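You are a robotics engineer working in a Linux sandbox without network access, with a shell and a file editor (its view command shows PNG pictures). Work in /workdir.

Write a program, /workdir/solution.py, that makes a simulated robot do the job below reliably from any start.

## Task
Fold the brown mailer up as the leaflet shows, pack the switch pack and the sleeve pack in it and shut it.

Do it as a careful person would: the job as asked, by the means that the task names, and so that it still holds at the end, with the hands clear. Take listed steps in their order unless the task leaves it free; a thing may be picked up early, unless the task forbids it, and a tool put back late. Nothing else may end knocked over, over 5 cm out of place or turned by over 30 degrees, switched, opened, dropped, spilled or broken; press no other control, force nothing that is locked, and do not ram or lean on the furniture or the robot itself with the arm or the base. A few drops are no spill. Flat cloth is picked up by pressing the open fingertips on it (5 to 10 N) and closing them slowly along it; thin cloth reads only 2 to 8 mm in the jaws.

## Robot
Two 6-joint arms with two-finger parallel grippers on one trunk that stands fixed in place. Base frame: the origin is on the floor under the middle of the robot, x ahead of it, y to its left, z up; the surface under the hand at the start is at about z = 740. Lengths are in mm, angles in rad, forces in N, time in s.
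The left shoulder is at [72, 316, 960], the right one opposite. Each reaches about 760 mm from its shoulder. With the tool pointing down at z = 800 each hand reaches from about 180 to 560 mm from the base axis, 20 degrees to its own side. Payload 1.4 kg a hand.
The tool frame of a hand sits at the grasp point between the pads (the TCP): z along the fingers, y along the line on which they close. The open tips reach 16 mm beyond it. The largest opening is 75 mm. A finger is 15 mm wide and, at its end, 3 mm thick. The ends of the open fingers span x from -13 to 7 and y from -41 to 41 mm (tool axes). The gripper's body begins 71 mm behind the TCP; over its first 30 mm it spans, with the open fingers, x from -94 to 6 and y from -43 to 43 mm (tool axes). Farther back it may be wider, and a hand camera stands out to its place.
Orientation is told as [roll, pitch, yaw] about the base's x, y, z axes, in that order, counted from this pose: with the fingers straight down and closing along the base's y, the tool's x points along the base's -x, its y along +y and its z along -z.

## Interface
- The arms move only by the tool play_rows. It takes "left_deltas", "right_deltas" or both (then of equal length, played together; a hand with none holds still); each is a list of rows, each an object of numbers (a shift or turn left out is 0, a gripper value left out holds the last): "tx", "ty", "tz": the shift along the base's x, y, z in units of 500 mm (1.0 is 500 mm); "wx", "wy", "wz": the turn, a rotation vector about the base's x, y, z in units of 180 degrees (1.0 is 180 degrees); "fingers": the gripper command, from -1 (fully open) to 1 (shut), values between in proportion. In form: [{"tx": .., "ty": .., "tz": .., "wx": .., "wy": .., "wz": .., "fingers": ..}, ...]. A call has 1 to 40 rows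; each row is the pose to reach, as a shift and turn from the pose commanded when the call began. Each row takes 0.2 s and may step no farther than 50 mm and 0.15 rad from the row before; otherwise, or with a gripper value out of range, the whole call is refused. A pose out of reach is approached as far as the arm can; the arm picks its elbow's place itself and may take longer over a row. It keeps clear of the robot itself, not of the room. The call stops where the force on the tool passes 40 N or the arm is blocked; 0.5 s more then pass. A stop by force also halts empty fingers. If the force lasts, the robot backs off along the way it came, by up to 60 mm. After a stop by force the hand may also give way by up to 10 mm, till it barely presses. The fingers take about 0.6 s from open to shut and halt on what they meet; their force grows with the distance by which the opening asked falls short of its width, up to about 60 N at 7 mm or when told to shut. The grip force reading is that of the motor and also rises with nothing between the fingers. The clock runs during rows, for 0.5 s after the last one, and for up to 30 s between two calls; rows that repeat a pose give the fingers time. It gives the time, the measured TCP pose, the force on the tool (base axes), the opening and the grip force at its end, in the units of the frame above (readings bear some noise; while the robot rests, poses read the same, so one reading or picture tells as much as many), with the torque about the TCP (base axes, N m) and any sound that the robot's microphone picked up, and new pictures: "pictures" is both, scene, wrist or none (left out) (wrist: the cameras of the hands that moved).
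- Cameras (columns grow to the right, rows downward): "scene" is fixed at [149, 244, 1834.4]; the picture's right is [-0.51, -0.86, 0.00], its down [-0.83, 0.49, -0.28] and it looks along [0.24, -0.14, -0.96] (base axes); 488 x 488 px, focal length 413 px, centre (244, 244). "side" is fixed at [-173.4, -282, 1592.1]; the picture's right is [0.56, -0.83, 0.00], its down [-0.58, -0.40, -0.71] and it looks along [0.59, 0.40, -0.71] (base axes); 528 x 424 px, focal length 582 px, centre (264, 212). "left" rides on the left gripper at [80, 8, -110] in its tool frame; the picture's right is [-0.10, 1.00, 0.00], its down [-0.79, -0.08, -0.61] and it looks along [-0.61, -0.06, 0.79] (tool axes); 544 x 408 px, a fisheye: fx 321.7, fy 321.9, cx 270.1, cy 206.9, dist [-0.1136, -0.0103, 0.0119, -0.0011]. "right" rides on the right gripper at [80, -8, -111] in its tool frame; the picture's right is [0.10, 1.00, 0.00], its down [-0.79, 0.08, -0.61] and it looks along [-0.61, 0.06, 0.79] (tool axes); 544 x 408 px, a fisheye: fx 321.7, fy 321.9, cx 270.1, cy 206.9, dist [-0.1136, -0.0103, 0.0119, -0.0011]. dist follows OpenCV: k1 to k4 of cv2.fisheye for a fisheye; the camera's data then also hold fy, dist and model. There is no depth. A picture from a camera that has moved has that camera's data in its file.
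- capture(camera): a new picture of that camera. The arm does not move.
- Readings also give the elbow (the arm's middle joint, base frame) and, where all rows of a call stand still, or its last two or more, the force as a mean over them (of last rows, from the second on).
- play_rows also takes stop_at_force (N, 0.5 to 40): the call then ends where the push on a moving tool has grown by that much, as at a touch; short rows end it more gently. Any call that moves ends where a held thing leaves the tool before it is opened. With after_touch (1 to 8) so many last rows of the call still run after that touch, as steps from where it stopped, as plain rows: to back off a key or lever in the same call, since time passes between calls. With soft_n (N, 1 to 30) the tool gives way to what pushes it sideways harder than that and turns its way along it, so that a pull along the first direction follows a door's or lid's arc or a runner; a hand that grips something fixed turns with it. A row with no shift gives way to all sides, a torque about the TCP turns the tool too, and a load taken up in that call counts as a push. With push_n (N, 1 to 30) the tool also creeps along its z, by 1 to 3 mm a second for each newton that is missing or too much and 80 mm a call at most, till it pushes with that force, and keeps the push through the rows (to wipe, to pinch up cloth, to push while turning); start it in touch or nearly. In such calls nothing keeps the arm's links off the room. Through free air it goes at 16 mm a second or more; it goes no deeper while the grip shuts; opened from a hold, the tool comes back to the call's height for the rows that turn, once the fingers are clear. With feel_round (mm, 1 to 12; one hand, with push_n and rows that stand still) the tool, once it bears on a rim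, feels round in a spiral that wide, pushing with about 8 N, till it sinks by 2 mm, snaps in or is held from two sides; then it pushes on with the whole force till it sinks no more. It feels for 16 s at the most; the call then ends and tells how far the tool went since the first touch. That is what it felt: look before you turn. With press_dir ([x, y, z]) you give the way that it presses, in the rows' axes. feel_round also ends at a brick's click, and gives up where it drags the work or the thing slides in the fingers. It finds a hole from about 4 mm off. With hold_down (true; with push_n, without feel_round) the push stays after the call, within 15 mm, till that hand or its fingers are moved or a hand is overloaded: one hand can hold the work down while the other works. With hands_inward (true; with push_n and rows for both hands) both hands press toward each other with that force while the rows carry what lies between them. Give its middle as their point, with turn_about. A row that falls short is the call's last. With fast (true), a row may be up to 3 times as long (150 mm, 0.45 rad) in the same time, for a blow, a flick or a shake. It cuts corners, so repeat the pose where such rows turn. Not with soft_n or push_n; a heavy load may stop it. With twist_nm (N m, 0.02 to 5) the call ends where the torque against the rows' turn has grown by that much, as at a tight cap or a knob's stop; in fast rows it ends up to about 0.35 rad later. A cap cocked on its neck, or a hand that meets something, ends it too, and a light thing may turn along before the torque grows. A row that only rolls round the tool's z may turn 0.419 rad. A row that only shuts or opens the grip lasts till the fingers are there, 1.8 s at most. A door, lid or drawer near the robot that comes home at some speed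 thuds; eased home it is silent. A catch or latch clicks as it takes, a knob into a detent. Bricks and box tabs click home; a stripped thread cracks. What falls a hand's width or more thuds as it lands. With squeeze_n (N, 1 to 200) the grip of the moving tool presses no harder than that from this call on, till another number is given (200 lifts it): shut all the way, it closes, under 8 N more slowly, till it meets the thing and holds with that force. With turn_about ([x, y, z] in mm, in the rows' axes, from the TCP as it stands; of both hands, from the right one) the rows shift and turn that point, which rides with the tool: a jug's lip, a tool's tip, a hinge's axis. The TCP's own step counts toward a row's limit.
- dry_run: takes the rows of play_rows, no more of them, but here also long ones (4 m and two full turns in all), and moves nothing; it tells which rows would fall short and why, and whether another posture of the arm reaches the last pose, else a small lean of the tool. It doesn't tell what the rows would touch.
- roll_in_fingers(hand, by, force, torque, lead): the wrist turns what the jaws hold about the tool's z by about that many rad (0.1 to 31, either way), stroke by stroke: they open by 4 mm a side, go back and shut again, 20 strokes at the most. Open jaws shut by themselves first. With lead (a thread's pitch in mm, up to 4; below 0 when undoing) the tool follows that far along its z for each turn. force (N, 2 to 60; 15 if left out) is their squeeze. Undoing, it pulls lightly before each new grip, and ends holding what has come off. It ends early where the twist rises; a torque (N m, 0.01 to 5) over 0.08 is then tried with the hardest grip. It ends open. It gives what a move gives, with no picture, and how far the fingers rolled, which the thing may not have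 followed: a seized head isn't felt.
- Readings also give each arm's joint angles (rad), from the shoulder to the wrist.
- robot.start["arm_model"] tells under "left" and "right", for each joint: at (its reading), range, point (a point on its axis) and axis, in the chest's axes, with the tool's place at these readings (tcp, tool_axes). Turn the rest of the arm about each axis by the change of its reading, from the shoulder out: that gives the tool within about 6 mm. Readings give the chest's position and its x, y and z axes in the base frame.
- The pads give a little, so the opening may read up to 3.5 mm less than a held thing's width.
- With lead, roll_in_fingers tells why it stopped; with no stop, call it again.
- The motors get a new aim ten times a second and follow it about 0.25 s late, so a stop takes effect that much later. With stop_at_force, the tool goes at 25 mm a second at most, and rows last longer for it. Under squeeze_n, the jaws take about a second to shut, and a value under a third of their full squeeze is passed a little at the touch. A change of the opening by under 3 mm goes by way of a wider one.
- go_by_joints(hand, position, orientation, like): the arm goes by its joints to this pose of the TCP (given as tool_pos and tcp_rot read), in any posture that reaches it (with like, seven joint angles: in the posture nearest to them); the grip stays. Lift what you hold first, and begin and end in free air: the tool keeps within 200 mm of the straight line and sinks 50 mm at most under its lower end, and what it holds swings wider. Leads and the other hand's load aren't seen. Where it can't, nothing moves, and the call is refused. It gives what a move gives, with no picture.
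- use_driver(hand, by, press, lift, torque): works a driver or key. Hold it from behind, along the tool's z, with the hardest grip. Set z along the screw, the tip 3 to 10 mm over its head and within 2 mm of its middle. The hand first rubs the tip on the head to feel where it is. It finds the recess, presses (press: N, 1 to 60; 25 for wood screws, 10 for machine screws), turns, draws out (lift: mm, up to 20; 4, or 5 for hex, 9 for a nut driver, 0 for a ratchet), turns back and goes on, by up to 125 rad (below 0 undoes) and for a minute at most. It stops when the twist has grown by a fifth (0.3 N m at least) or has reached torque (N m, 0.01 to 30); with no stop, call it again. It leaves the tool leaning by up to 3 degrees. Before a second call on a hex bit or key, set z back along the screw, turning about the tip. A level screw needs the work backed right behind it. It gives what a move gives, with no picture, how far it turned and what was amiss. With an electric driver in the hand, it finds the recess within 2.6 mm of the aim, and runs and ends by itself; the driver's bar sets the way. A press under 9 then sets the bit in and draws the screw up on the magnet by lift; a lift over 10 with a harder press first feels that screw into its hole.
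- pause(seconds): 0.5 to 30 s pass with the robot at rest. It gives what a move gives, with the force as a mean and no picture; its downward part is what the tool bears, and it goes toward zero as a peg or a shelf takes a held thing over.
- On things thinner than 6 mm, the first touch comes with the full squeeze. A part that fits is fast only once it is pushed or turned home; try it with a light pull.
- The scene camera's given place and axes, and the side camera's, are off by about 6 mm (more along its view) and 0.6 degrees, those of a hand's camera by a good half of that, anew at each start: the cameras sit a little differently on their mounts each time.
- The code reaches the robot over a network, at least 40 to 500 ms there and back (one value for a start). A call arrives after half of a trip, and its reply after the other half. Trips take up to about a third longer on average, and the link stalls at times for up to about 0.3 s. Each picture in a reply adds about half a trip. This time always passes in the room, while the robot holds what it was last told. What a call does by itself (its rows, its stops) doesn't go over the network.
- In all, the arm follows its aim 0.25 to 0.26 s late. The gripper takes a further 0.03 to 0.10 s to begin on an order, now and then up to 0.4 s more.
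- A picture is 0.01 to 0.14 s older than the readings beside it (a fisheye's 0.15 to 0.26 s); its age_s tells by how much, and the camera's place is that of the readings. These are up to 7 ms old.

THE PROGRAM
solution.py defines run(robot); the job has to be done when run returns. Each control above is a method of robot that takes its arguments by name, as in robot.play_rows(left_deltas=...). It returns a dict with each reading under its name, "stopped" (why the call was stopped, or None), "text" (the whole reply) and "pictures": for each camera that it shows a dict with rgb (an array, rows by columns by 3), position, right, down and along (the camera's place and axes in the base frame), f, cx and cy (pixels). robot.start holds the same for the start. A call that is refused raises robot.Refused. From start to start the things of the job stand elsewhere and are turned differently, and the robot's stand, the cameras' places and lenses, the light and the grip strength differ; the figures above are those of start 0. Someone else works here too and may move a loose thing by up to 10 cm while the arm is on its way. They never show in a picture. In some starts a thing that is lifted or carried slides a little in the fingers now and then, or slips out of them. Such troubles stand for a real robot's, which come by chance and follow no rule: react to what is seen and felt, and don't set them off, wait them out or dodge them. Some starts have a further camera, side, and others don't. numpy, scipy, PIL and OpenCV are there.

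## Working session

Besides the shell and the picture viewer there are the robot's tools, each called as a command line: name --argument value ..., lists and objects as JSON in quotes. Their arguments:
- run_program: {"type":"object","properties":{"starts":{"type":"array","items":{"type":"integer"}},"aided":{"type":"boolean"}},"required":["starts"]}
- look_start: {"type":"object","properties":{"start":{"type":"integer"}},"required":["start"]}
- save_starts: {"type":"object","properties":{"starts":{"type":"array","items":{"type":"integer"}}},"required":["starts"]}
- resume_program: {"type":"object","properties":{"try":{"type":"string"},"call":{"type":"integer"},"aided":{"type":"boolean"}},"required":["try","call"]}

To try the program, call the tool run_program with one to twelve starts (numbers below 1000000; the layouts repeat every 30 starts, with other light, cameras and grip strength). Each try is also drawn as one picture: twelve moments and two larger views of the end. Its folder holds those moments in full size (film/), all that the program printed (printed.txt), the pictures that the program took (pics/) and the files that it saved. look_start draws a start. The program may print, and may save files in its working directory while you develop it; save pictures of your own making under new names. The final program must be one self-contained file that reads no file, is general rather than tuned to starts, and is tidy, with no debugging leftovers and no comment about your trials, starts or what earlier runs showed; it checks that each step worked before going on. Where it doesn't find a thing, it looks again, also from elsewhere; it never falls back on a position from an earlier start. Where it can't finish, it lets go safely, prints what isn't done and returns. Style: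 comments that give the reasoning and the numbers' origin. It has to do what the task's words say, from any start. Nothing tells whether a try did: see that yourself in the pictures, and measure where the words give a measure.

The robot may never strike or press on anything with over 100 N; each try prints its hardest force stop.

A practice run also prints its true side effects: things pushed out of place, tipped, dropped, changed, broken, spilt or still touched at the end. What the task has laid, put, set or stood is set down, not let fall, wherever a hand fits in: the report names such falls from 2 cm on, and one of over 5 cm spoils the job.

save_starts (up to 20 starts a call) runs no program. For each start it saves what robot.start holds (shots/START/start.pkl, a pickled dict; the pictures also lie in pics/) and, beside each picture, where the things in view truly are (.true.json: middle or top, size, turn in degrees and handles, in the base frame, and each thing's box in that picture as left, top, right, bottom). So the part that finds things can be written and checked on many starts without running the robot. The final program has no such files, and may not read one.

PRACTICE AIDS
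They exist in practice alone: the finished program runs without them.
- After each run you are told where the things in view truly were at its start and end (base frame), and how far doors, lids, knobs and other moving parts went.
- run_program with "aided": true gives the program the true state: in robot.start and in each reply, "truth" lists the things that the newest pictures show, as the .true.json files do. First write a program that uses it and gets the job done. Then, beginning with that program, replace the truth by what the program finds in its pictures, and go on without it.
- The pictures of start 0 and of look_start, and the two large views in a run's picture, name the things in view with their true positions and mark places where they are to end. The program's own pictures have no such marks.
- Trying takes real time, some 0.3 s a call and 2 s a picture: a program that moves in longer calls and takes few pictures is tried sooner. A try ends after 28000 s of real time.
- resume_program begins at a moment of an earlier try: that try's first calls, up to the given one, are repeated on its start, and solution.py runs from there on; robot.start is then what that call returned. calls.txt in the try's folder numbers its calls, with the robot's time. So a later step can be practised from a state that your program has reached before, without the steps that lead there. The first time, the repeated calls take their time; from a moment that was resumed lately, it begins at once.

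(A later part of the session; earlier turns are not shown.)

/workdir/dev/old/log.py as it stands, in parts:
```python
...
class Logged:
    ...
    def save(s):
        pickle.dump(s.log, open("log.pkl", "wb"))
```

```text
truly, parts that move: brown mailer left front ear turns from 90 (shut) to 0 (open) degrees: -0 at the start, -24.5 to 154.8 on the way, 89.5 at the end; brown mailer left wall top turns from 90 (shut) to 0 (open) degrees: -0 at the start, -0.9 to 99 on the way, 89.1 at the end; brown mailer left outer wall turns from 90 (shut) to 0 (open) degrees: -0 at the start, -1.1 to 90.4 on the way, 89.5 at the end; brown mailer left inner wall turns from 90 (shut) to 0 (open) degrees: -0 at the start, -0 to 111 on the way, 90.2 at the end; brown mailer front wall turns from 90 (shut) to 0 (open) degrees: -0 at the start, -0 to 147.9 on the way, 89.1 at the end; brown mailer left lid wing turns from 90 (shut) to 0 (open) degrees: -0 at the start, -38.8 to 152.6 on the way, 90.8 at the end; brown mailer left back ear turns from 90 (shut) to 0 (open) degrees: -0 at the start, -23.6 to 148.1 on the way, 89.5 at the end; brown mailer lid turns from 90 (shut) to 0 (open) degrees: 0 at the start, -19.8 to 91.4 on the way, 91.4 at the end
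The mailer is folded, packed and shut.

start 235: the program ran to its end; ended at 1322 s after 481 calls; force stops 1, the hardest at 40 N; side effects: none; picture: runs/130_start235/film.png
truly, at the start (base frame, mm): brown mailer middle [421.0, 47.0, 741.0], turned -69.0 degrees; switch pack middle [523.0, -206.0, 749.0], turned -146.0 degrees; brown mailer inside top [425.0, 48.0, 743.0], turned -69.0 degrees; sleeve pack middle [354.0, 451.0, 748.0], turned 163.0 degrees; brown mailer left inner wall middle [351.0, 225.0, 741.0], turned to 0.0 degrees (shut 90.0, open 0.0); brown mailer left wall top middle [363.0, 194.0, 741.0], turned to 0.0 degrees (shut 90.0, open 0.0); scrap tray middle [455.0, -490.0, 754.0], turned -90.0 degrees; brown mailer left outer wall middle [376.0, 162.0, 741.0], turned to -0.0 degrees (shut 90.0, open 0.0); brown mailer left front ear middle [299.0, 122.0, 741.0], turned to -0.0 degrees (shut 90.0, open 0.0); rusty switch middle [360.0, -600.0, 744.0], turned -85.0 degrees; brown mailer left back ear middle [459.0, 185.0, 741.0], turned to 0.0 degrees (shut 90.0, open 0.0); switch lead middle [505.0, -587.0, 742.0]; bright switch middle [500.0, -625.0, 744.0], turned -96.0 degrees; brown mailer front wall middle [340.0, 15.0, 741.0], turned to 0.0 degrees (shut 90.0, open 0.0); brown mailer left lid wing middle [544.0, 207.0, 741.0], turned to 0.0 degrees (shut 90.0, open 0.0); brown mailer back wall middle [502.0, 78.0, 741.0], turned to -0.0 degrees (shut 90.0, open 0.0)
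truly, at the end (base frame, mm): brown mailer middle [424.0, 6.0, 741.0], turned -90.0 degrees; switch pack middle [421.0, 7.0, 752.0], turned -90.0 degrees; brown mailer inside top [428.0, 6.0, 743.0], turned -90.0 degrees; sleeve pack middle [422.0, 6.0, 769.0], turned 89.0 degrees; scrap tray middle [455.0, -490.0, 754.0], turned -90.0 degrees; rusty switch middle [360.0, -600.0, 744.0], turned -85.0 degrees; switch lead middle [505.0, -587.0, 742.0]; bright switch middle [500.0, -625.0, 744.0], turned -96.0 degrees; brown mailer left wall top middle [424.0, 96.0, 803.0], turned to 87.7 degrees (shut 90.0, open 0.0); brown mailer left front ear middle [392.0, 96.0, 771.0], turned to 89.5 degrees (shut 90.0, open 0.0); brown mailer right wall top middle [423.0, -84.0, 803.0], turned to 84.5 degrees (shut 90.0, open 0.0); brown mailer left outer wall middle [424.0, 100.0, 772.0], turned to 89.5 degrees (shut 90.0, open 0.0); brown mailer right front ear middle [391.0, -84.0, 771.0], turned to 89.5 degrees (shut 90.0, open 0.0); brown mailer left inner wall middle [424.0, 92.0, 773.0], turned to 91.6 degrees (shut 90.0, open 0.0); brown mailer left lid wing middle [425.0, 88.0, 778.0], turned to 90.3 degrees (shut 90.0, open 0.0); brown mailer right outer wall middle [423.0, -88.0, 772.0], turned to 89.6 degrees (shut 90.0, open 0.0)
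truly, parts that move: brown mailer left inner wall turns from 90 (shut) to 0 (open) degrees: 0 at the start, 0 to 111 on the way, 91.6 at the end; brown mailer left wall top turns from 90 (shut) to 0 (open) degrees: 0 at the start, -0.8 to 98.2 on the way, 87.7 at the end; brown mailer left outer wall turns from 90 (shut) to 0 (open) degrees: -0 at the start, -0.6 to 90.4 on the way, 89.5 at the end; brown mailer left front ear turns from 90 (shut) to 0 (open) degrees: -0 at the start, -24.5 to 158.2 on the way, 89.5 at the end; brown mailer left back ear turns from 90 (shut) to 0 (open) degrees: 0 at the start, -23.7 to 147.7 on the way, 89.5 at the end; brown mailer front wall turns from 90 (shut) to 0 (open) degrees: 0 at the start, 0 to 147.9 on the way, 89.1 at the end; brown mailer left lid wing turns from 90 (shut) to 0 (open) degrees: 0 at the start, -39.9 to 151.5 on the way, 90.3 at the end; brown mailer back wall turns from 90 (shut) to 0 (open) degrees: -0 at the start, -0.1 to 147.5 on the way, 91 at the end
The mailer is folded, packed and shut.

start 236: the program ran to its end; ended at 1197 s after 458 calls; force stops 0; side effects: none; picture: runs/130_start236/film.png
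truly, at the start (base frame, mm): brown mailer middle [391.0, 27.0, 742.0], turned -76.0 degrees; switch pack middle [404.0, -317.0, 749.0], turned -107.0 degrees; brown mailer inside top [395.0, 28.0, 743.0], turned -76.0 degrees; sleeve pack middle [565.0, 378.0, 748.0], turned 3.0 degrees; brown mailer right front ear middle [336.0, -105.0, 742.0], turned to -0.0 degrees (shut 90.0, open 0.0); brown mailer right outer wall middle [421.0, -93.0, 742.0], turned to -0.0 degrees (shut 90.0, open 0.0); brown mailer right wall top middle [429.0, -126.0, 742.0], turned to -0.0 degrees (shut 90.0, open 0.0); brown mailer front wall middle [307.0, 7.0, 742.0], turned to -0.0 degrees (shut 90.0, open 0.0); brown mailer right inner wall middle [437.0, -158.0, 742.0], turned to -0.0 degrees (shut 90.0, open 0.0); brown mailer left front ear middle [281.0, 119.0, 742.0], turned to -0.0 degrees (shut 90.0, open 0.0); brown mailer left wall top middle [354.0, 181.0, 742.0], turned to -0.0 degrees (shut 90.0, open 0.0); brown mailer left outer wall middle [362.0, 148.0, 742.0], turned to -0.0 degrees (shut 90.0, open 0.0); brown mailer left inner wall middle [346.0, 213.0, 742.0], turned to -0.0 degrees (shut 90.0, open 0.0); brown mailer right back ear middle [502.0, -64.0, 742.0], turned to -0.0 degrees (shut 90.0, open 0.0); brown mailer left back ear middle [447.0, 159.0, 742.0], turned to -0.0 degrees (shut 90.0, open 0.0); brown mailer back wall middle [476.0, 48.0, 742.0], turned to -0.0 degrees (shut 90.0, open 0.0)
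truly, at the end (base frame, mm): brown mailer middle [411.0, 1.0, 741.0], turned -91.0 degrees; switch pack middle [409.0, -3.0, 752.0], turned 89.0 degrees; brown mailer inside top [415.0, 1.0, 743.0], turned -91.0 degrees; sleeve pack middle [409.0, 2.0, 769.0], turned -91.0 degrees; scrap tray middle [505.0, -590.0, 754.0], turned -90.0 degrees; brown mailer right wall top middle [410.0, -89.0, 803.0], turned to 84.7 degrees (shut 90.0, open 0.0); brown mailer left wall top middle [412.0, 91.0, 803.0], turned to 89.9 degrees (shut 90.0, open 0.0); brown mailer right front ear middle [378.0, -89.0, 771.0], turned to 89.5 degrees (shut 90.0, open 0.0); brown mailer left front ear middle [380.0, 92.0, 771.0], turned to 89.5 degrees (shut 90.0, open 0.0); rusty switch middle [410.0, -700.0, 744.0], turned -85.0 degrees; brown mailer right outer wall middle [410.0, -92.0, 772.0], turned to 89.6 degrees (shut 90.0, open 0.0); brown mailer left outer wall middle [412.0, 95.0, 772.0], turned to 89.5 degrees (shut 90.0, open 0.0); brown mailer right inner wall middle [410.0, -85.0, 773.0], turned to 94.6 degrees (shut 90.0, open 0.0); brown mailer left inner wall middle [412.0, 87.0, 773.0], turned to 89.4 degrees (shut 90.0, open 0.0); brown mailer right lid wing middle [411.0, -81.0, 778.0], turned to 90.9 degrees (shut 90.0, open 0.0); brown mailer left lid wing middle [413.0, 82.0, 778.0], turned to 91.8 degrees (shut 90.0, open 0.0)
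truly, parts that move: brown mailer right front ear turns from 90 (shut) to 0 (open) degrees: -0 at the start, -28.6 to 159.1 on the way, 89.5 at the end; brown mailer right outer wall turns from 90 (shut) to 0 (open) degrees: -0 at the start, -8.1 to 90.3 on the way, 89.6 at the end; brown mailer right wall top turns from 90 (shut) to 0 (open) degrees: -0 at the start, -1 to 97.9 on the way, 84.7 at the end; brown mailer front wall turns from 90 (shut) to 0 (open) degrees: -0 at the start, -0 to 147.9 on the way, 89.1 at the end; brown mailer right inner wall turns from 90 (shut) to 0 (open) degrees: -0 at the start, -0 to 111.2 on the way, 94.6 at the end; brown mailer left front ear turns from 90 (shut) to 0 (open) degrees: -0 at the start, -24.4 to 156.9 on the way, 89.5 at the end; brown mailer left wall top turns from 90 (shut) to 0 (open) degrees: -0 at the start, -1 to 98.2 on the way, 89.9 at the end; brown mailer left outer wall turns from 90 (shut) to 0 (open) degrees: -0 at the start, -0.3 to 90.4 on the way, 89.5 at the end
The mailer is folded, packed and shut.

start 237: the program ran to its end; ended at 1181 s after 435 calls; force stops 0; side effects: none; picture: runs/130_start237/film.png
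truly, at the start (base frame, mm): brown mailer middle [428.0, 16.0, 741.0], turned -82.0 degrees; switch pack middle [496.0, -431.0, 749.0], turned -174.0 degrees; brown mailer inside top [432.0, 16.0, 743.0], turned -82.0 degrees; sleeve pack middle [553.0, 394.0, 748.0], turned 31.0 degrees; scrap tray middle [505.0, -590.0, 754.0], turned -90.0 degrees; rusty switch middle [410.0, -700.0, 744.0], turned -85.0 degrees; switch lead middle [555.0, -687.0, 742.0]; bright switch middle [550.0, -725.0, 744.0], turned -96.0 degrees; brown mailer left inner wall middle [401.0, 205.0, 741.0], turned to 0.0 degrees (shut 90.0, open 0.0); brown mailer left wall top middle [406.0, 172.0, 741.0], turned to 0.0 degrees (shut 90.0, open 0.0); brown mailer left front ear middle [327.0, 117.0, 741.0], turned to -0.0 degrees (shut 90.0, open 0.0); brown mailer right inner wall middle [455.0, -173.0, 741.0], turned to 0.0 degrees (shut 90.0, open 0.0); brown mailer left outer wall middle [411.0, 139.0, 741.0], turned to -0.0 degrees (shut 90.0, open 0.0); brown mailer right wall top middle [451.0, -140.0, 741.0], turned to 0.0 degrees (shut 90.0, open 0.0)
truly, at the end (base frame, mm): brown mailer middle [414.0, 4.0, 741.0], turned -90.0 degrees; switch pack middle [411.0, 4.0, 752.0], turned -90.0 degrees; brown mailer inside top [418.0, 4.0, 743.0], turned -90.0 degrees; sleeve pack middle [411.0, 1.0, 769.0], turned -90.0 degrees; scrap tray middle [505.0, -590.0, 754.0], turned -90.0 degrees; brown mailer left wall top middle [414.0, 94.0, 803.0], turned to 89.6 degrees (shut 90.0, open 0.0); brown mailer left front ear middle [381.0, 94.0, 772.0], turned to 89.5 degrees (shut 90.0, open 0.0); brown mailer right wall top middle [414.0, -87.0, 803.0], turned to 89.7 degrees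 (shut 90.0, open 0.0); rusty switch middle [410.0, -700.0, 744.0], turned -85.0 degrees; brown mailer right front ear middle [381.0, -87.0, 772.0], turned to 89.5 degrees (shut 90.0, open 0.0); brown mailer left outer wall middle [414.0, 97.0, 772.0], turned to 89.5 degrees (shut 90.0, open 0.0); brown mailer right outer wall middle [414.0, -90.0, 772.0], turned to 89.5 degrees (shut 90.0, open 0.0); brown mailer left inner wall middle [414.0, 90.0, 773.0], turned to 89.7 degrees (shut 90.0, open 0.0); brown mailer left lid wing middle [415.0, 85.0, 778.0], turned to 90.5 degrees (shut 90.0, open 0.0); brown mailer right inner wall middle [414.0, -83.0, 773.0], turned to 89.6 degrees (shut 90.0, open 0.0); brown mailer right lid wing middle [415.0, -79.0, 778.0], turned to 89.8 degrees (shut 90.0, open 0.0)
truly, parts that move: brown mailer left inner wall turns from 90 (shut) to 0 (open) degrees: 0 at the start, 0 to 107.4 on the way, 89.7 at the end; brown mailer left wall top turns from 90 (shut) to 0 (open) degrees: 0 at the start, -0.9 to 98 on the way, 89.6 at the end; brown mailer left front ear turns from 90 (shut) to 0 (open) degrees: -0 at the start, -24.9 to 158 on the way, 89.5 at the end; brown mailer right inner wall turns from 90 (shut) to 0 (open) degrees: 0 at the start, 0 to 111.1 on the way, 89.6 at the end; brown mailer left outer wall turns from 90 (shut) to 0 (open) degrees: -0 at the start, -0.2 to 90.4 on the way, 89.5 at the end; brown mailer right wall top turns from 90 (shut) to 0 (open) degrees: 0 at the start, -1 to 98.2 on the way, 89.7 at the end; brown mailer front wall turns from 90 (shut) to 0 (open) degrees: 0 at the start, 0 to 148 on the way, 86.4 at the end; brown mailer back wall turns from 90 (shut) to 0 (open) degrees: -0 at the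 start, -0.1 to 146.3 on the way, 91 at the end
The mailer is folded, packed and shut.

start 238: the program ran to its end; ended at 1243 s after 494 calls; force stops 0; side effects: none; picture: runs/130_start238/film.png
truly, at the start (base frame, mm): brown mailer middle [381.0, 109.0, 742.0], turned -104.0 degrees; switch pack middle [457.0, -226.0, 749.0], turned 153.0 degrees; brown mailer inside top [385.0, 108.0, 743.0], turned -104.0 degrees; sleeve pack middle [548.0, 391.0, 748.0], turned -72.0 degrees; scrap tray middle [455.0, -490.0, 754.0], turned -90.0 degrees; rusty switch middle [360.0, -600.0, 744.0], turned -85.0 degrees; switch lead middle [505.0, -587.0, 742.0]; bright switch middle [500.0, -625.0, 744.0], turned -96.0 degrees; brown mailer left front ear middle [325.0, 241.0, 742.0], turned to -0.0 degrees (shut 90.0, open 0.0); brown mailer left inner wall middle [426.0, 294.0, 742.0], turned to -0.0 degrees (shut 90.0, open 0.0); brown mailer left wall top middle [419.0, 262.0, 742.0], turned to -0.0 degrees (shut 90.0, open 0.0); brown mailer right inner wall middle [336.0, -77.0, 742.0], turned to -0.0 degrees (shut 90.0, open 0.0); brown mailer left outer wall middle [411.0, 229.0, 742.0], turned to -0.0 degrees (shut 90.0, open 0.0); brown mailer right wall top middle [343.0, -45.0, 742.0], turned to -0.0 degrees (shut 90.0, open 0.0)
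truly, at the end (base frame, mm): brown mailer middle [421.0, 9.0, 741.0], turned -93.0 degrees; switch pack middle [419.0, 12.0, 752.0], turned -92.0 degrees; brown mailer inside top [425.0, 9.0, 743.0], turned -93.0 degrees; sleeve pack middle [418.0, 6.0, 769.0], turned -93.0 degrees; scrap tray middle [455.0, -490.0, 754.0], turned -90.0 degrees; rusty switch middle [360.0, -600.0, 744.0], turned -85.0 degrees; switch lead middle [505.0, -587.0, 742.0]; bright switch middle [500.0, -625.0, 744.0], turned -96.0 degrees; brown mailer left wall top middle [425.0, 99.0, 803.0], turned to 86.8 degrees (shut 90.0, open 0.0); brown mailer left front ear middle [393.0, 101.0, 771.0], turned to 89.5 degrees (shut 90.0, open 0.0); brown mailer right wall top middle [416.0, -81.0, 803.0], turned to 88.9 degrees (shut 90.0, open 0.0); brown mailer left outer wall middle [425.0, 102.0, 772.0], turned to 89.5 degrees (shut 90.0, open 0.0); brown mailer right front ear middle [384.0, -79.0, 771.0], turned to 89.5 degrees (shut 90.0, open 0.0); brown mailer left inner wall middle [425.0, 95.0, 773.0], turned to 92.5 degrees (shut 90.0, open 0.0); brown mailer left lid wing middle [425.0, 90.0, 778.0], turned to 91.3 degrees (shut 90.0, open 0.0); brown mailer right outer wall middle [416.0, -84.0, 772.0], turned to 89.5 degrees (shut 90.0, open 0.0)
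truly, parts that move: brown mailer left front ear turns from 90 (shut) to 0 (open) degrees: -0 at the start, -24.7 to 156 on the way, 89.5 at the end; brown mailer left inner wall turns from 90 (shut) to 0 (open) degrees: -0 at the start, -0 to 110.8 on the way, 92.5 at the end; brown mailer left wall top turns from 90 (shut) to 0 (open) degrees: -0 at the start, -0.8 to 98.1 on the way, 86.8 at the end; brown mailer right inner wall turns from 90 (shut) to 0 (open) degrees: -0 at the start, -0.1 to 110.5 on the way, 90.5 at the end; brown mailer left outer wall turns from 90 (shut) to 0 (open) degrees: -0 at the start, -0 to 90.4 on the way, 89.5 at the end; brown mailer right wall top turns from 90 (shut) to 0 (open) degrees: -0 at the start, -0.9 to 98.3 on the way, 88.9 at the end; brown mailer front wall turns from 90 (shut) to 0 (open) degrees: -0 at the start, -0 to 147.9 on the way, 89.1 at the end; brown mailer back wall turns from 90 (shut) to 0 (open) degrees: -0 at the start, -0.2 to 146.6 on the way, 91 at the end
The mailer is folded, packed and shut.

start 239: the program ran to its end; ended at 1253 s after 483 calls; force stops 0; side effects: none; picture: runs/130_start239/film.png
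truly, at the start (base frame, mm): brown mailer middle [354.0, 57.0, 741.0], turned -83.0 degrees; switch pack middle [412.0, -296.0, 749.0], turned -151.0 degrees; brown mailer inside top [358.0, 58.0, 743.0], turned -83.0 degrees; sleeve pack middle [442.0, 360.0, 748.0], turned -74.0 degrees; brown mailer right front ear middle [284.0, -68.0, 741.0], turned to -0.0 degrees (shut 90.0, open 0.0); brown mailer left front ear middle [255.0, 160.0, 741.0], turned to -0.0 degrees (shut 90.0, open 0.0); brown mailer left outer wall middle [339.0, 180.0, 741.0], turned to -0.0 degrees (shut 90.0, open 0.0); brown mailer left wall top middle [334.0, 214.0, 741.0], turned to 0.0 degrees (shut 90.0, open 0.0); brown mailer front wall middle [268.0, 46.0, 741.0], turned to 0.0 degrees (shut 90.0, open 0.0); brown mailer right outer wall middle [370.0, -66.0, 741.0], turned to -0.0 degrees (shut 90.0, open 0.0); brown mailer left inner wall middle [330.0, 247.0, 741.0], turned to 0.0 degrees (shut 90.0, open 0.0); brown mailer right wall top middle [374.0, -99.0, 741.0], turned to 0.0 degrees (shut 90.0, open 0.0); brown mailer right inner wall middle [379.0, -132.0, 741.0], turned to 0.0 degrees (shut 90.0, open 0.0); brown mailer left back ear middle [425.0, 182.0, 741.0], turned to 0.0 degrees (shut 90.0, open 0.0); brown mailer back wall middle [441.0, 68.0, 741.0], turned to -0.0 degrees (shut 90.0, open 0.0); brown mailer right back ear middle [454.0, -46.0, 741.0], turned to 0.0 degrees (shut 90.0, open 0.0)
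truly, at the end (base frame, mm): brown mailer middle [428.0, -5.0, 741.0], turned -98.0 degrees; sleeve pack middle [427.0, -2.0, 769.0], turned 81.0 degrees; scrap tray middle [455.0, -540.0, 754.0], turned -90.0 degrees; rusty switch middle [360.0, -650.0, 744.0], turned -85.0 degrees; switch lead middle [505.0, -637.0, 742.0]; brown mailer left front ear middle [409.0, 89.0, 771.0], turned to 89.5 degrees (shut 90.0, open 0.0); brown mailer left wall top middle [441.0, 84.0, 803.0], turned to 89.5 degrees (shut 90.0, open 0.0); brown mailer right wall top middle [415.0, -94.0, 803.0], turned to 84.9 degrees (shut 90.0, open 0.0); brown mailer right front ear middle [384.0, -90.0, 771.0], turned to 89.5 degrees (shut 90.0, open 0.0); brown mailer left outer wall middle [441.0, 88.0, 772.0], turned to 89.5 degrees (shut 90.0, open 0.0); brown mailer right outer wall middle [415.0, -97.0, 772.0], turned to 89.6 degrees (shut 90.0, open 0.0); brown mailer left inner wall middle [440.0, 81.0, 773.0], turned to 89.8 degrees (shut 90.0, open 0.0); brown mailer right inner wall middle [416.0, -90.0, 773.0], turned to 94.4 degrees (shut 90.0, open 0.0); brown mailer left lid wing middle [440.0, 76.0, 778.0], turned to 91.7 degrees (shut 90.0, open 0.0); bright switch middle [500.0, -675.0, 744.0], turned -96.0 degrees; brown mailer right lid wing middle [417.0, -86.0, 778.0], turned to 91.0 degrees (shut 90.0, open 0.0)
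truly, parts that move: brown mailer right front ear turns from 90 (shut) to 0 (open) degrees: -0 at the start, -27.9 to 152.2 on the way, 89.5 at the end; brown mailer left front ear turns from 90 (shut) to 0 (open) degrees: -0 at the start, -24.2 to 157.5 on the way, 89.5 at the end; brown mailer left outer wall turns from 90 (shut) to 0 (open) degrees: -0 at the start, -0.1 to 90.3 on the way, 89.5 at the end; brown mailer left wall top turns from 90 (shut) to 0 (open) degrees: 0 at the start, -0.9 to 98.2 on the way, 89.5 at the end; brown mailer front wall turns from 90 (shut) to 0 (open) degrees: 0 at the start, -0.1 to 147.8 on the way, 89.1 at the end; brown mailer right outer wall turns from 90 (shut) to 0 (open) degrees: -0 at the start, -7.4 to 90.4 on the way, 89.6 at the end; brown mailer left inner wall turns from 90 (shut) to 0 (open) degrees: 0 at the start, 0 to 109.8 on the way, 89.8 at the end; brown mailer right wall top turns from 90 (shut) to 0 (open) degrees: 0 at the start, -1.1 to 98.4 on the way, 84.9 at the end
The mailer is folded, packed and shut.

start 240: the program ran to its end; ended at 1299 s after 506 calls; force stops 0; side effects: none; picture: runs/130_start240/film.png
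truly, at the start (base frame, mm): brown mailer middle [401.0, 179.0, 742.0], turned -28.0 degrees; switch pack middle [436.0, -243.0, 749.0], turned 123.0 degrees; brown mailer inside top [403.0, 182.0, 743.0], turned -28.0 degrees; sleeve pack middle [453.0, 497.0, 748.0], turned -148.0 degrees; scrap tray middle [405.0, -490.0, 754.0], turned -90.0 degrees; rusty switch middle [310.0, -600.0, 744.0], turned -85.0 degrees; switch lead middle [455.0, -587.0, 742.0]; brown mailer left lid wing middle [389.0, 381.0, 742.0], turned to -0.0 degrees (shut 90.0, open 0.0); bright switch middle [450.0, -625.0, 744.0], turned -96.0 degrees; brown mailer left back ear middle [339.0, 308.0, 742.0], turned to -0.0 degrees (shut 90.0, open 0.0); brown mailer left inner wall middle [232.0, 267.0, 742.0], turned to -0.0 degrees (shut 90.0, open 0.0); brown mailer tuck flap middle [519.0, 404.0, 741.0], turned to 0.0 degrees (shut 90.0, open 0.0); brown mailer left wall top middle [261.0, 252.0, 742.0], turned to -0.0 degrees (shut 90.0, open 0.0); brown mailer lid middle [481.0, 332.0, 742.0], turned to 0.0 degrees (shut 90.0, open 0.0); brown mailer left outer wall middle [291.0, 236.0, 742.0], turned to -0.0 degrees (shut 90.0, open 0.0); switch lead middle [596.0, -627.0, 742.0]
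truly, at the end (base frame, mm): brown mailer middle [427.0, -3.0, 741.0], turned -105.0 degrees; switch pack middle [427.0, -2.0, 752.0], turned -106.0 degrees; brown mailer inside top [431.0, -4.0, 743.0], turned -105.0 degrees; sleeve pack middle [423.0, -6.0, 769.0], turned 74.0 degrees; scrap tray middle [405.0, -490.0, 754.0], turned -90.0 degrees; rusty switch middle [310.0, -600.0, 744.0], turned -85.0 degrees; switch lead middle [455.0, -587.0, 742.0]; bright switch middle [450.0, -625.0, 744.0], turned -96.0 degrees; brown mailer right wall top middle [404.0, -90.0, 803.0], turned to 89.4 degrees (shut 90.0, open 0.0); brown mailer left front ear middle [420.0, 92.0, 771.0], turned to 89.5 degrees (shut 90.0, open 0.0); brown mailer right outer wall middle [403.0, -94.0, 772.0], turned to 89.5 degrees (shut 90.0, open 0.0); brown mailer right front ear middle [373.0, -82.0, 771.0], turned to 89.5 degrees (shut 90.0, open 0.0); brown mailer left wall top middle [451.0, 84.0, 803.0], turned to 90.4 degrees (shut 90.0, open 0.0); brown mailer right inner wall middle [405.0, -87.0, 773.0], turned to 89.9 degrees (shut 90.0, open 0.0); brown mailer right back ear middle [434.0, -98.0, 770.0], turned to 89.5 degrees (shut 90.0, open 0.0); brown mailer right lid wing middle [407.0, -82.0, 778.0], turned to 92.0 degrees (shut 90.0, open 0.0)
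truly, parts that move: brown mailer left lid wing turns from 90 (shut) to 0 (open) degrees: -0 at the start, -38.2 to 155.2 on the way, 92.3 at the end; brown mailer left back ear turns from 90 (shut) to 0 (open) degrees: -0 at the start, -22.9 to 147.6 on the way, 89.5 at the end; brown mailer left inner wall turns from 90 (shut) to 0 (open) degrees: -0 at the start, -0 to 109.7 on the way, 88.9 at the end; brown mailer tuck flap turns from 90 (shut) to 0 (open) degrees: 0 at the start, -0.1 to 119.3 on the way, 88.2 at the end; brown mailer left wall top turns from 90 (shut) to 0 (open) degrees: -0 at the start, -0.8 to 98.6 on the way, 90.4 at the end; brown mailer lid turns from 90 (shut) to 0 (open) degrees: 0 at the start, -23.2 to 91.3 on the way, 91.3 at the end; brown mailer left outer wall turns from 90 (shut) to 0 (open) degrees: -0 at the start, -1.3 to 90.1 on the way, 89.5 at the end; brown mailer left front ear turns from 90 (shut) to 0 (open) degrees: -0 at the start, -24.5 to 157.7 on the way, 89.5 at the end
The mailer is folded, packed and shut.

start 241: the program ran to its end; ended at 1244 s after 493 calls; force stops 0; side effects: none; picture: runs/130_start241/film.png
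truly, at the start (base frame, mm): brown mailer middle [538.0, 83.0, 742.0], turned 60.0 degrees; switch pack middle [524.0, -172.0, 749.0], turned -156.0 degrees; brown mailer inside top [535.0, 85.0, 743.0], turned 60.0 degrees; sleeve pack middle [467.0, 415.0, 748.0], turned -149.0 degrees; rusty switch middle [410.0, -550.0, 744.0], turned -85.0 degrees; scrap tray middle [505.0, -440.0, 754.0], turned -90.0 degrees; switch lead middle [555.0, -537.0, 742.0]; brown mailer tuck flap middle [319.0, 212.0, 741.0], turned to 0.0 degrees (shut 90.0, open 0.0); bright switch middle [550.0, -575.0, 744.0], turned -96.0 degrees; brown mailer right lid wing middle [442.0, 261.0, 742.0], turned to -0.0 degrees (shut 90.0, open 0.0)
truly, at the end (base frame, mm): brown mailer middle [420.0, -14.0, 741.0], turned -94.0 degrees; switch pack middle [420.0, -15.0, 752.0], turned -95.0 degrees; brown mailer inside top [424.0, -14.0, 743.0], turned -94.0 degrees; sleeve pack middle [419.0, -18.0, 769.0], turned 84.0 degrees; rusty switch middle [410.0, -550.0, 744.0], turned -85.0 degrees; scrap tray middle [505.0, -440.0, 754.0], turned -90.0 degrees; switch lead middle [555.0, -537.0, 742.0]; brown mailer right wall top middle [414.0, -104.0, 803.0], turned to 89.7 degrees (shut 90.0, open 0.0); brown mailer right front ear middle [382.0, -101.0, 771.0], turned to 89.5 degrees (shut 90.0, open 0.0); bright switch middle [550.0, -575.0, 744.0], turned -96.0 degrees; brown mailer right outer wall middle [413.0, -107.0, 772.0], turned to 89.5 degrees (shut 90.0, open 0.0); brown mailer right inner wall middle [414.0, -100.0, 773.0], turned to 89.7 degrees (shut 90.0, open 0.0); brown mailer right lid wing middle [415.0, -95.0, 778.0], turned to 90.9 degrees (shut 90.0, open 0.0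); brown mailer left wall top middle [427.0, 76.0, 803.0], turned to 89.6 degrees (shut 90.0, open 0.0); brown mailer left front ear middle [395.0, 79.0, 771.0], turned to 89.5 degrees (shut 90.0, open 0.0); brown mailer right back ear middle [445.0, -106.0, 770.0], turned to 89.5 degrees (shut 90.0, open 0.0)
truly, parts that move: brown mailer tuck flap turns from 90 (shut) to 0 (open) degrees: 0 at the start, -0.1 to 112.3 on the way, 88.1 at the end; brown mailer right lid wing turns from 90 (shut) to 0 (open) degrees: -0 at the start, -0 to 152.9 on the way, 90.9 at the end; brown mailer back wall turns from 90 (shut) to 0 (open) degrees: -0 at the start, -0.1 to 147.3 on the way, 91 at the end; brown mailer lid turns from 90 (shut) to 0 (open) degrees: -0 at the start, -19.5 to 91.4 on the way, 91.4 at the end; brown mailer right back ear turns from 90 (shut) to 0 (open) degrees: -0 at the start, -27.1 to 147.6 on the way, 89.5 at the end; brown mailer left back ear turns from 90 (shut) to 0 (open) degrees: -0 at the start, -22.8 to 149.3 on the way, 89.5 at the end; brown mailer left lid wing turns from 90 (shut) to 0 (open) degrees: -0 at the start, -35.7 to 152.1 on the way, 90.8 at the end; brown mailer right outer wall turns from 90 (shut) to 0 (open) degrees: -0 at the start, -8.8 to 90.4 on the way, 89.5 at the end
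The mailer is folded, packed and shut.

start 242: the program ran to its end; ended at 1160 s after 453 calls; force stops 0; side effects: none; picture: runs/130_start242/film.png
truly, at the start (base frame, mm): brown mailer middle [422.0, 13.0, 741.0], turned -83.0 degrees; switch pack middle [360.0, -340.0, 749.0], turned -102.0 degrees; brown mailer inside top [426.0, 14.0, 743.0], turned -83.0 degrees; sleeve pack middle [382.0, 327.0, 748.0], turned -140.0 degrees; brown mailer left wall top middle [402.0, 170.0, 741.0], turned to 0.0 degrees (shut 90.0, open 0.0); brown mailer left inner wall middle [398.0, 203.0, 741.0], turned to 0.0 degrees (shut 90.0, open 0.0); brown mailer left front ear middle [323.0, 117.0, 741.0], turned to -0.0 degrees (shut 90.0, open 0.0); brown mailer left outer wall middle [407.0, 136.0, 741.0], turned to -0.0 degrees (shut 90.0, open 0.0); brown mailer right front ear middle [351.0, -111.0, 741.0], turned to -0.0 degrees (shut 90.0, open 0.0); brown mailer front wall middle [336.0, 3.0, 741.0], turned to 0.0 degrees (shut 90.0, open 0.0); brown mailer left back ear middle [493.0, 138.0, 741.0], turned to 0.0 degrees (shut 90.0, open 0.0); brown mailer right outer wall middle [438.0, -110.0, 741.0], turned to -0.0 degrees (shut 90.0, open 0.0); brown mailer right wall top middle [442.0, -143.0, 741.0], turned to 0.0 degrees (shut 90.0, open 0.0); brown mailer right inner wall middle [446.0, -176.0, 741.0], turned to 0.0 degrees (shut 90.0, open 0.0); brown mailer back wall middle [509.0, 24.0, 741.0], turned to -0.0 degrees (shut 90.0, open 0.0); brown mailer right back ear middle [521.0, -90.0, 741.0], turned to 0.0 degrees (shut 90.0, open 0.0)
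truly, at the end (base frame, mm): brown mailer middle [414.0, -3.0, 741.0], turned -92.0 degrees; switch pack middle [414.0, 0.0, 752.0], turned -92.0 degrees; brown mailer inside top [418.0, -3.0, 743.0], turned -92.0 degrees; sleeve pack middle [415.0, -1.0, 769.0], turned 88.0 degrees; scrap tray middle [505.0, -540.0, 754.0], turned -90.0 degrees; rusty switch middle [410.0, -650.0, 744.0], turned -85.0 degrees; brown mailer right wall top middle [411.0, -93.0, 803.0], turned to 84.3 degrees (shut 90.0, open 0.0); brown mailer left wall top middle [417.0, 87.0, 803.0], turned to 90.3 degrees (shut 90.0, open 0.0); brown mailer left front ear middle [385.0, 88.0, 771.0], turned to 89.5 degrees (shut 90.0, open 0.0); brown mailer right front ear middle [379.0, -92.0, 771.0], turned to 89.5 degrees (shut 90.0, open 0.0); brown mailer right outer wall middle [411.0, -97.0, 772.0], turned to 89.6 degrees (shut 90.0, open 0.0); brown mailer left outer wall middle [417.0, 90.0, 772.0], turned to 89.5 degrees (shut 90.0, open 0.0); brown mailer right inner wall middle [411.0, -90.0, 773.0], turned to 94.9 degrees (shut 90.0, open 0.0); brown mailer left inner wall middle [416.0, 83.0, 772.0], turned to 89.1 degrees (shut 90.0, open 0.0); brown mailer right lid wing middle [412.0, -85.0, 778.0], turned to 90.9 degrees (shut 90.0, open 0.0); brown mailer left lid wing middle [417.0, 78.0, 778.0], turned to 91.6 degrees (shut 90.0, open 0.0)
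truly, parts that move: brown mailer left wall top turns from 90 (shut) to 0 (open) degrees: 0 at the start, -1 to 99 on the way, 90.3 at the end; brown mailer left inner wall turns from 90 (shut) to 0 (open) degrees: 0 at the start, 0 to 112 on the way, 89.1 at the end; brown mailer left front ear turns from 90 (shut) to 0 (open) degrees: -0 at the start, -24.9 to 156.5 on the way, 89.5 at the end; brown mailer left outer wall turns from 90 (shut) to 0 (open) degrees: -0 at the start, -0.2 to 90.4 on the way, 89.5 at the end; brown mailer right front ear turns from 90 (shut) to 0 (open) degrees: -0 at the start, -29.2 to 151.9 on the way, 89.5 at the end; brown mailer front wall turns from 90 (shut) to 0 (open) degrees: 0 at the start, -0.1 to 148.1 on the way, 89.1 at the end; brown mailer left back ear turns from 90 (shut) to 0 (open) degrees: 0 at the start, -21.1 to 148.3 on the way, 89.5 at the end; brown mailer right outer wall turns from 90 (shut) to 0 (open) degrees: -0 at the start, -8.7 to 90.3 on the way, 89.6 at the end
The mailer is folded, packed and shut.

start 243: the program ran to its end; ended at 1281 s after 505 calls; force stops 0; side effects: none; picture: runs/130_start243/film.png
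truly, at the start (base frame, mm): brown mailer middle [389.0, 71.0, 742.0], turned -83.0 degrees; switch pack middle [399.0, -279.0, 749.0], turned -32.0 degrees; brown mailer inside top [393.0, 71.0, 743.0], turned -83.0 degrees; sleeve pack middle [617.0, 483.0, 748.0], turned -118.0 degrees; brown mailer left outer wall middle [374.0, 194.0, 742.0], turned to -0.0 degrees (shut 90.0, open 0.0); brown mailer left wall top middle [370.0, 227.0, 742.0], turned to -0.0 degrees (shut 90.0, open 0.0); brown mailer left front ear middle [290.0, 174.0, 742.0], turned to -0.0 degrees (shut 90.0, open 0.0); brown mailer left inner wall middle [366.0, 260.0, 742.0], turned to -0.0 degrees (shut 90.0, open 0.0); brown mailer left back ear middle [460.0, 195.0, 742.0], turned to -0.0 degrees (shut 90.0, open 0.0); brown mailer front wall middle [303.0, 60.0, 742.0], turned to -0.0 degrees (shut 90.0, open 0.0); brown mailer right front ear middle [318.0, -54.0, 742.0], turned to -0.0 degrees (shut 90.0, open 0.0); brown mailer back wall middle [475.0, 81.0, 742.0], turned to -0.0 degrees (shut 90.0, open 0.0); brown mailer right outer wall middle [404.0, -52.0, 742.0], turned to -0.0 degrees (shut 90.0, open 0.0); brown mailer left lid wing middle [548.0, 196.0, 742.0], turned to -0.0 degrees (shut 90.0, open 0.0); brown mailer right wall top middle [408.0, -86.0, 742.0], turned to -0.0 degrees (shut 90.0, open 0.0); brown mailer right inner wall middle [412.0, -119.0, 742.0], turned to -0.0 degrees (shut 90.0, open 0.0)
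truly, at the end (base frame, mm): brown mailer middle [431.0, -12.0, 741.0], turned -99.0 degrees; switch pack middle [431.0, -10.0, 752.0], turned 82.0 degrees; brown mailer inside top [435.0, -12.0, 743.0], turned -99.0 degrees; sleeve pack middle [430.0, -7.0, 769.0], turned 82.0 degrees; rusty switch middle [410.0, -600.0, 744.0], turned -85.0 degrees; scrap tray middle [505.0, -490.0, 754.0], turned -90.0 degrees; brown mailer right wall top middle [418.0, -101.0, 803.0], turned to 86.7 degrees (shut 90.0, open 0.0); brown mailer right front ear middle [384.0, -96.0, 773.0], turned to 89.5 degrees (shut 90.0, open 0.0); brown mailer right outer wall middle [417.0, -104.0, 772.0], turned to 89.5 degrees (shut 90.0, open 0.0); brown mailer right inner wall middle [418.0, -97.0, 773.0], turned to 92.6 degrees (shut 90.0, open 0.0); brown mailer right lid wing middle [420.0, -92.0, 778.0], turned to 91.2 degrees (shut 90.0, open 0.0); switch lead middle [555.0, -587.0, 742.0]; brown mailer right back ear middle [448.0, -105.0, 770.0], turned to 89.5 degrees (shut 90.0, open 0.0); brown mailer left front ear middle [411.0, 83.0, 773.0], turned to 89.5 degrees (shut 90.0, open 0.0); brown mailer left wall top middle [444.0, 78.0, 803.0], turned to 86.0 degrees (shut 90.0, open 0.0); brown mailer left outer wall middle [445.0, 81.0, 772.0], turned to 89.5 degrees (shut 90.0, open 0.0)
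truly, parts that move: brown mailer left outer wall turns from 90 (shut) to 0 (open) degrees: -0 at the start, -0.1 to 90.4 on the way, 89.5 at the end; brown mailer left wall top turns from 90 (shut) to 0 (open) degrees: -0 at the start, -1 to 98.4 on the way, 86 at the end; brown mailer left front ear turns from 90 (shut) to 0 (open) degrees: -0 at the start, -24.7 to 155.6 on the way, 89.5 at the end; brown mailer left inner wall turns from 90 (shut) to 0 (open) degrees: -0 at the start, -0 to 110.6 on the way, 93.3 at the end; brown mailer left back ear turns from 90 (shut) to 0 (open) degrees: -0 at the start, -21.5 to 147.2 on the way, 89.5 at the end; brown mailer front wall turns from 90 (shut) to 0 (open) degrees: -0 at the start, -0.1 to 148 on the way, 85 at the end; brown mailer right front ear turns from 90 (shut) to 0 (open) degrees: -0 at the start, -29.1 to 155.7 on the way, 89.5 at the end; brown mailer back wall turns from 90 (shut) to 0 (open) degrees: -0 at the start, -0.2 to 146.8 on the way, 91.1 at the end
The mailer is folded, packed and shut.
```

```bash
cd /workdir && cmp solution.py dev/final_e.py && echo same && wc -l solution.py && ls -d runs/130_* && ls runs/130_*239*/ && ls runs/130_*239*/pics | tail -20
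```

```text
same
2327 solution.py
runs/130_start232
runs/130_start233
runs/130_start234
runs/130_start235
runs/130_start236
runs/130_start237
runs/130_start238
runs/130_start239
runs/130_start240
runs/130_start241
runs/130_start242
runs/130_start243
calls.txt
film
film.png
pics
printed.txt
solution.py
485_scene.json
485_scene.png
486_left.json
486_left.png
487_right.json
487_right.png
490_scene.json
490_scene.png
505_scene.json
505_scene.png
506_scene.json
506_scene.png
507_left.json
507_left.png
508_right.json
508_right.png
511_left.json
511_left.png
512_right.json
512_right.png
```

```bash
cd /workdir && python3 -c "
import glob
from PIL import Image, ImageDraw
runs=sorted(glob.glob('runs/130_*'))
W,H=363,272
im=Image.new('RGB',(W*6,H*4))
for i,r in enumerate(runs):
    for j,c in enumerate(['left','right']):
        f=sorted(glob.glob(r+'/pics/*_%s.png'%c))[-1]
        p=Image.open(f).convert('RGB').resize((W,H))
        ImageDraw.Draw(p).text((4,4),r[-3:]+c,fill=(255,0,0))
        k=i*2+j
        im.paste(p,((k%6)*W,(k//6)*H))
im.save('dev/a.png')
"; tail -5 runs/130_start239/printed.txt
```

```text
The mailer is folded, packed and shut.
```

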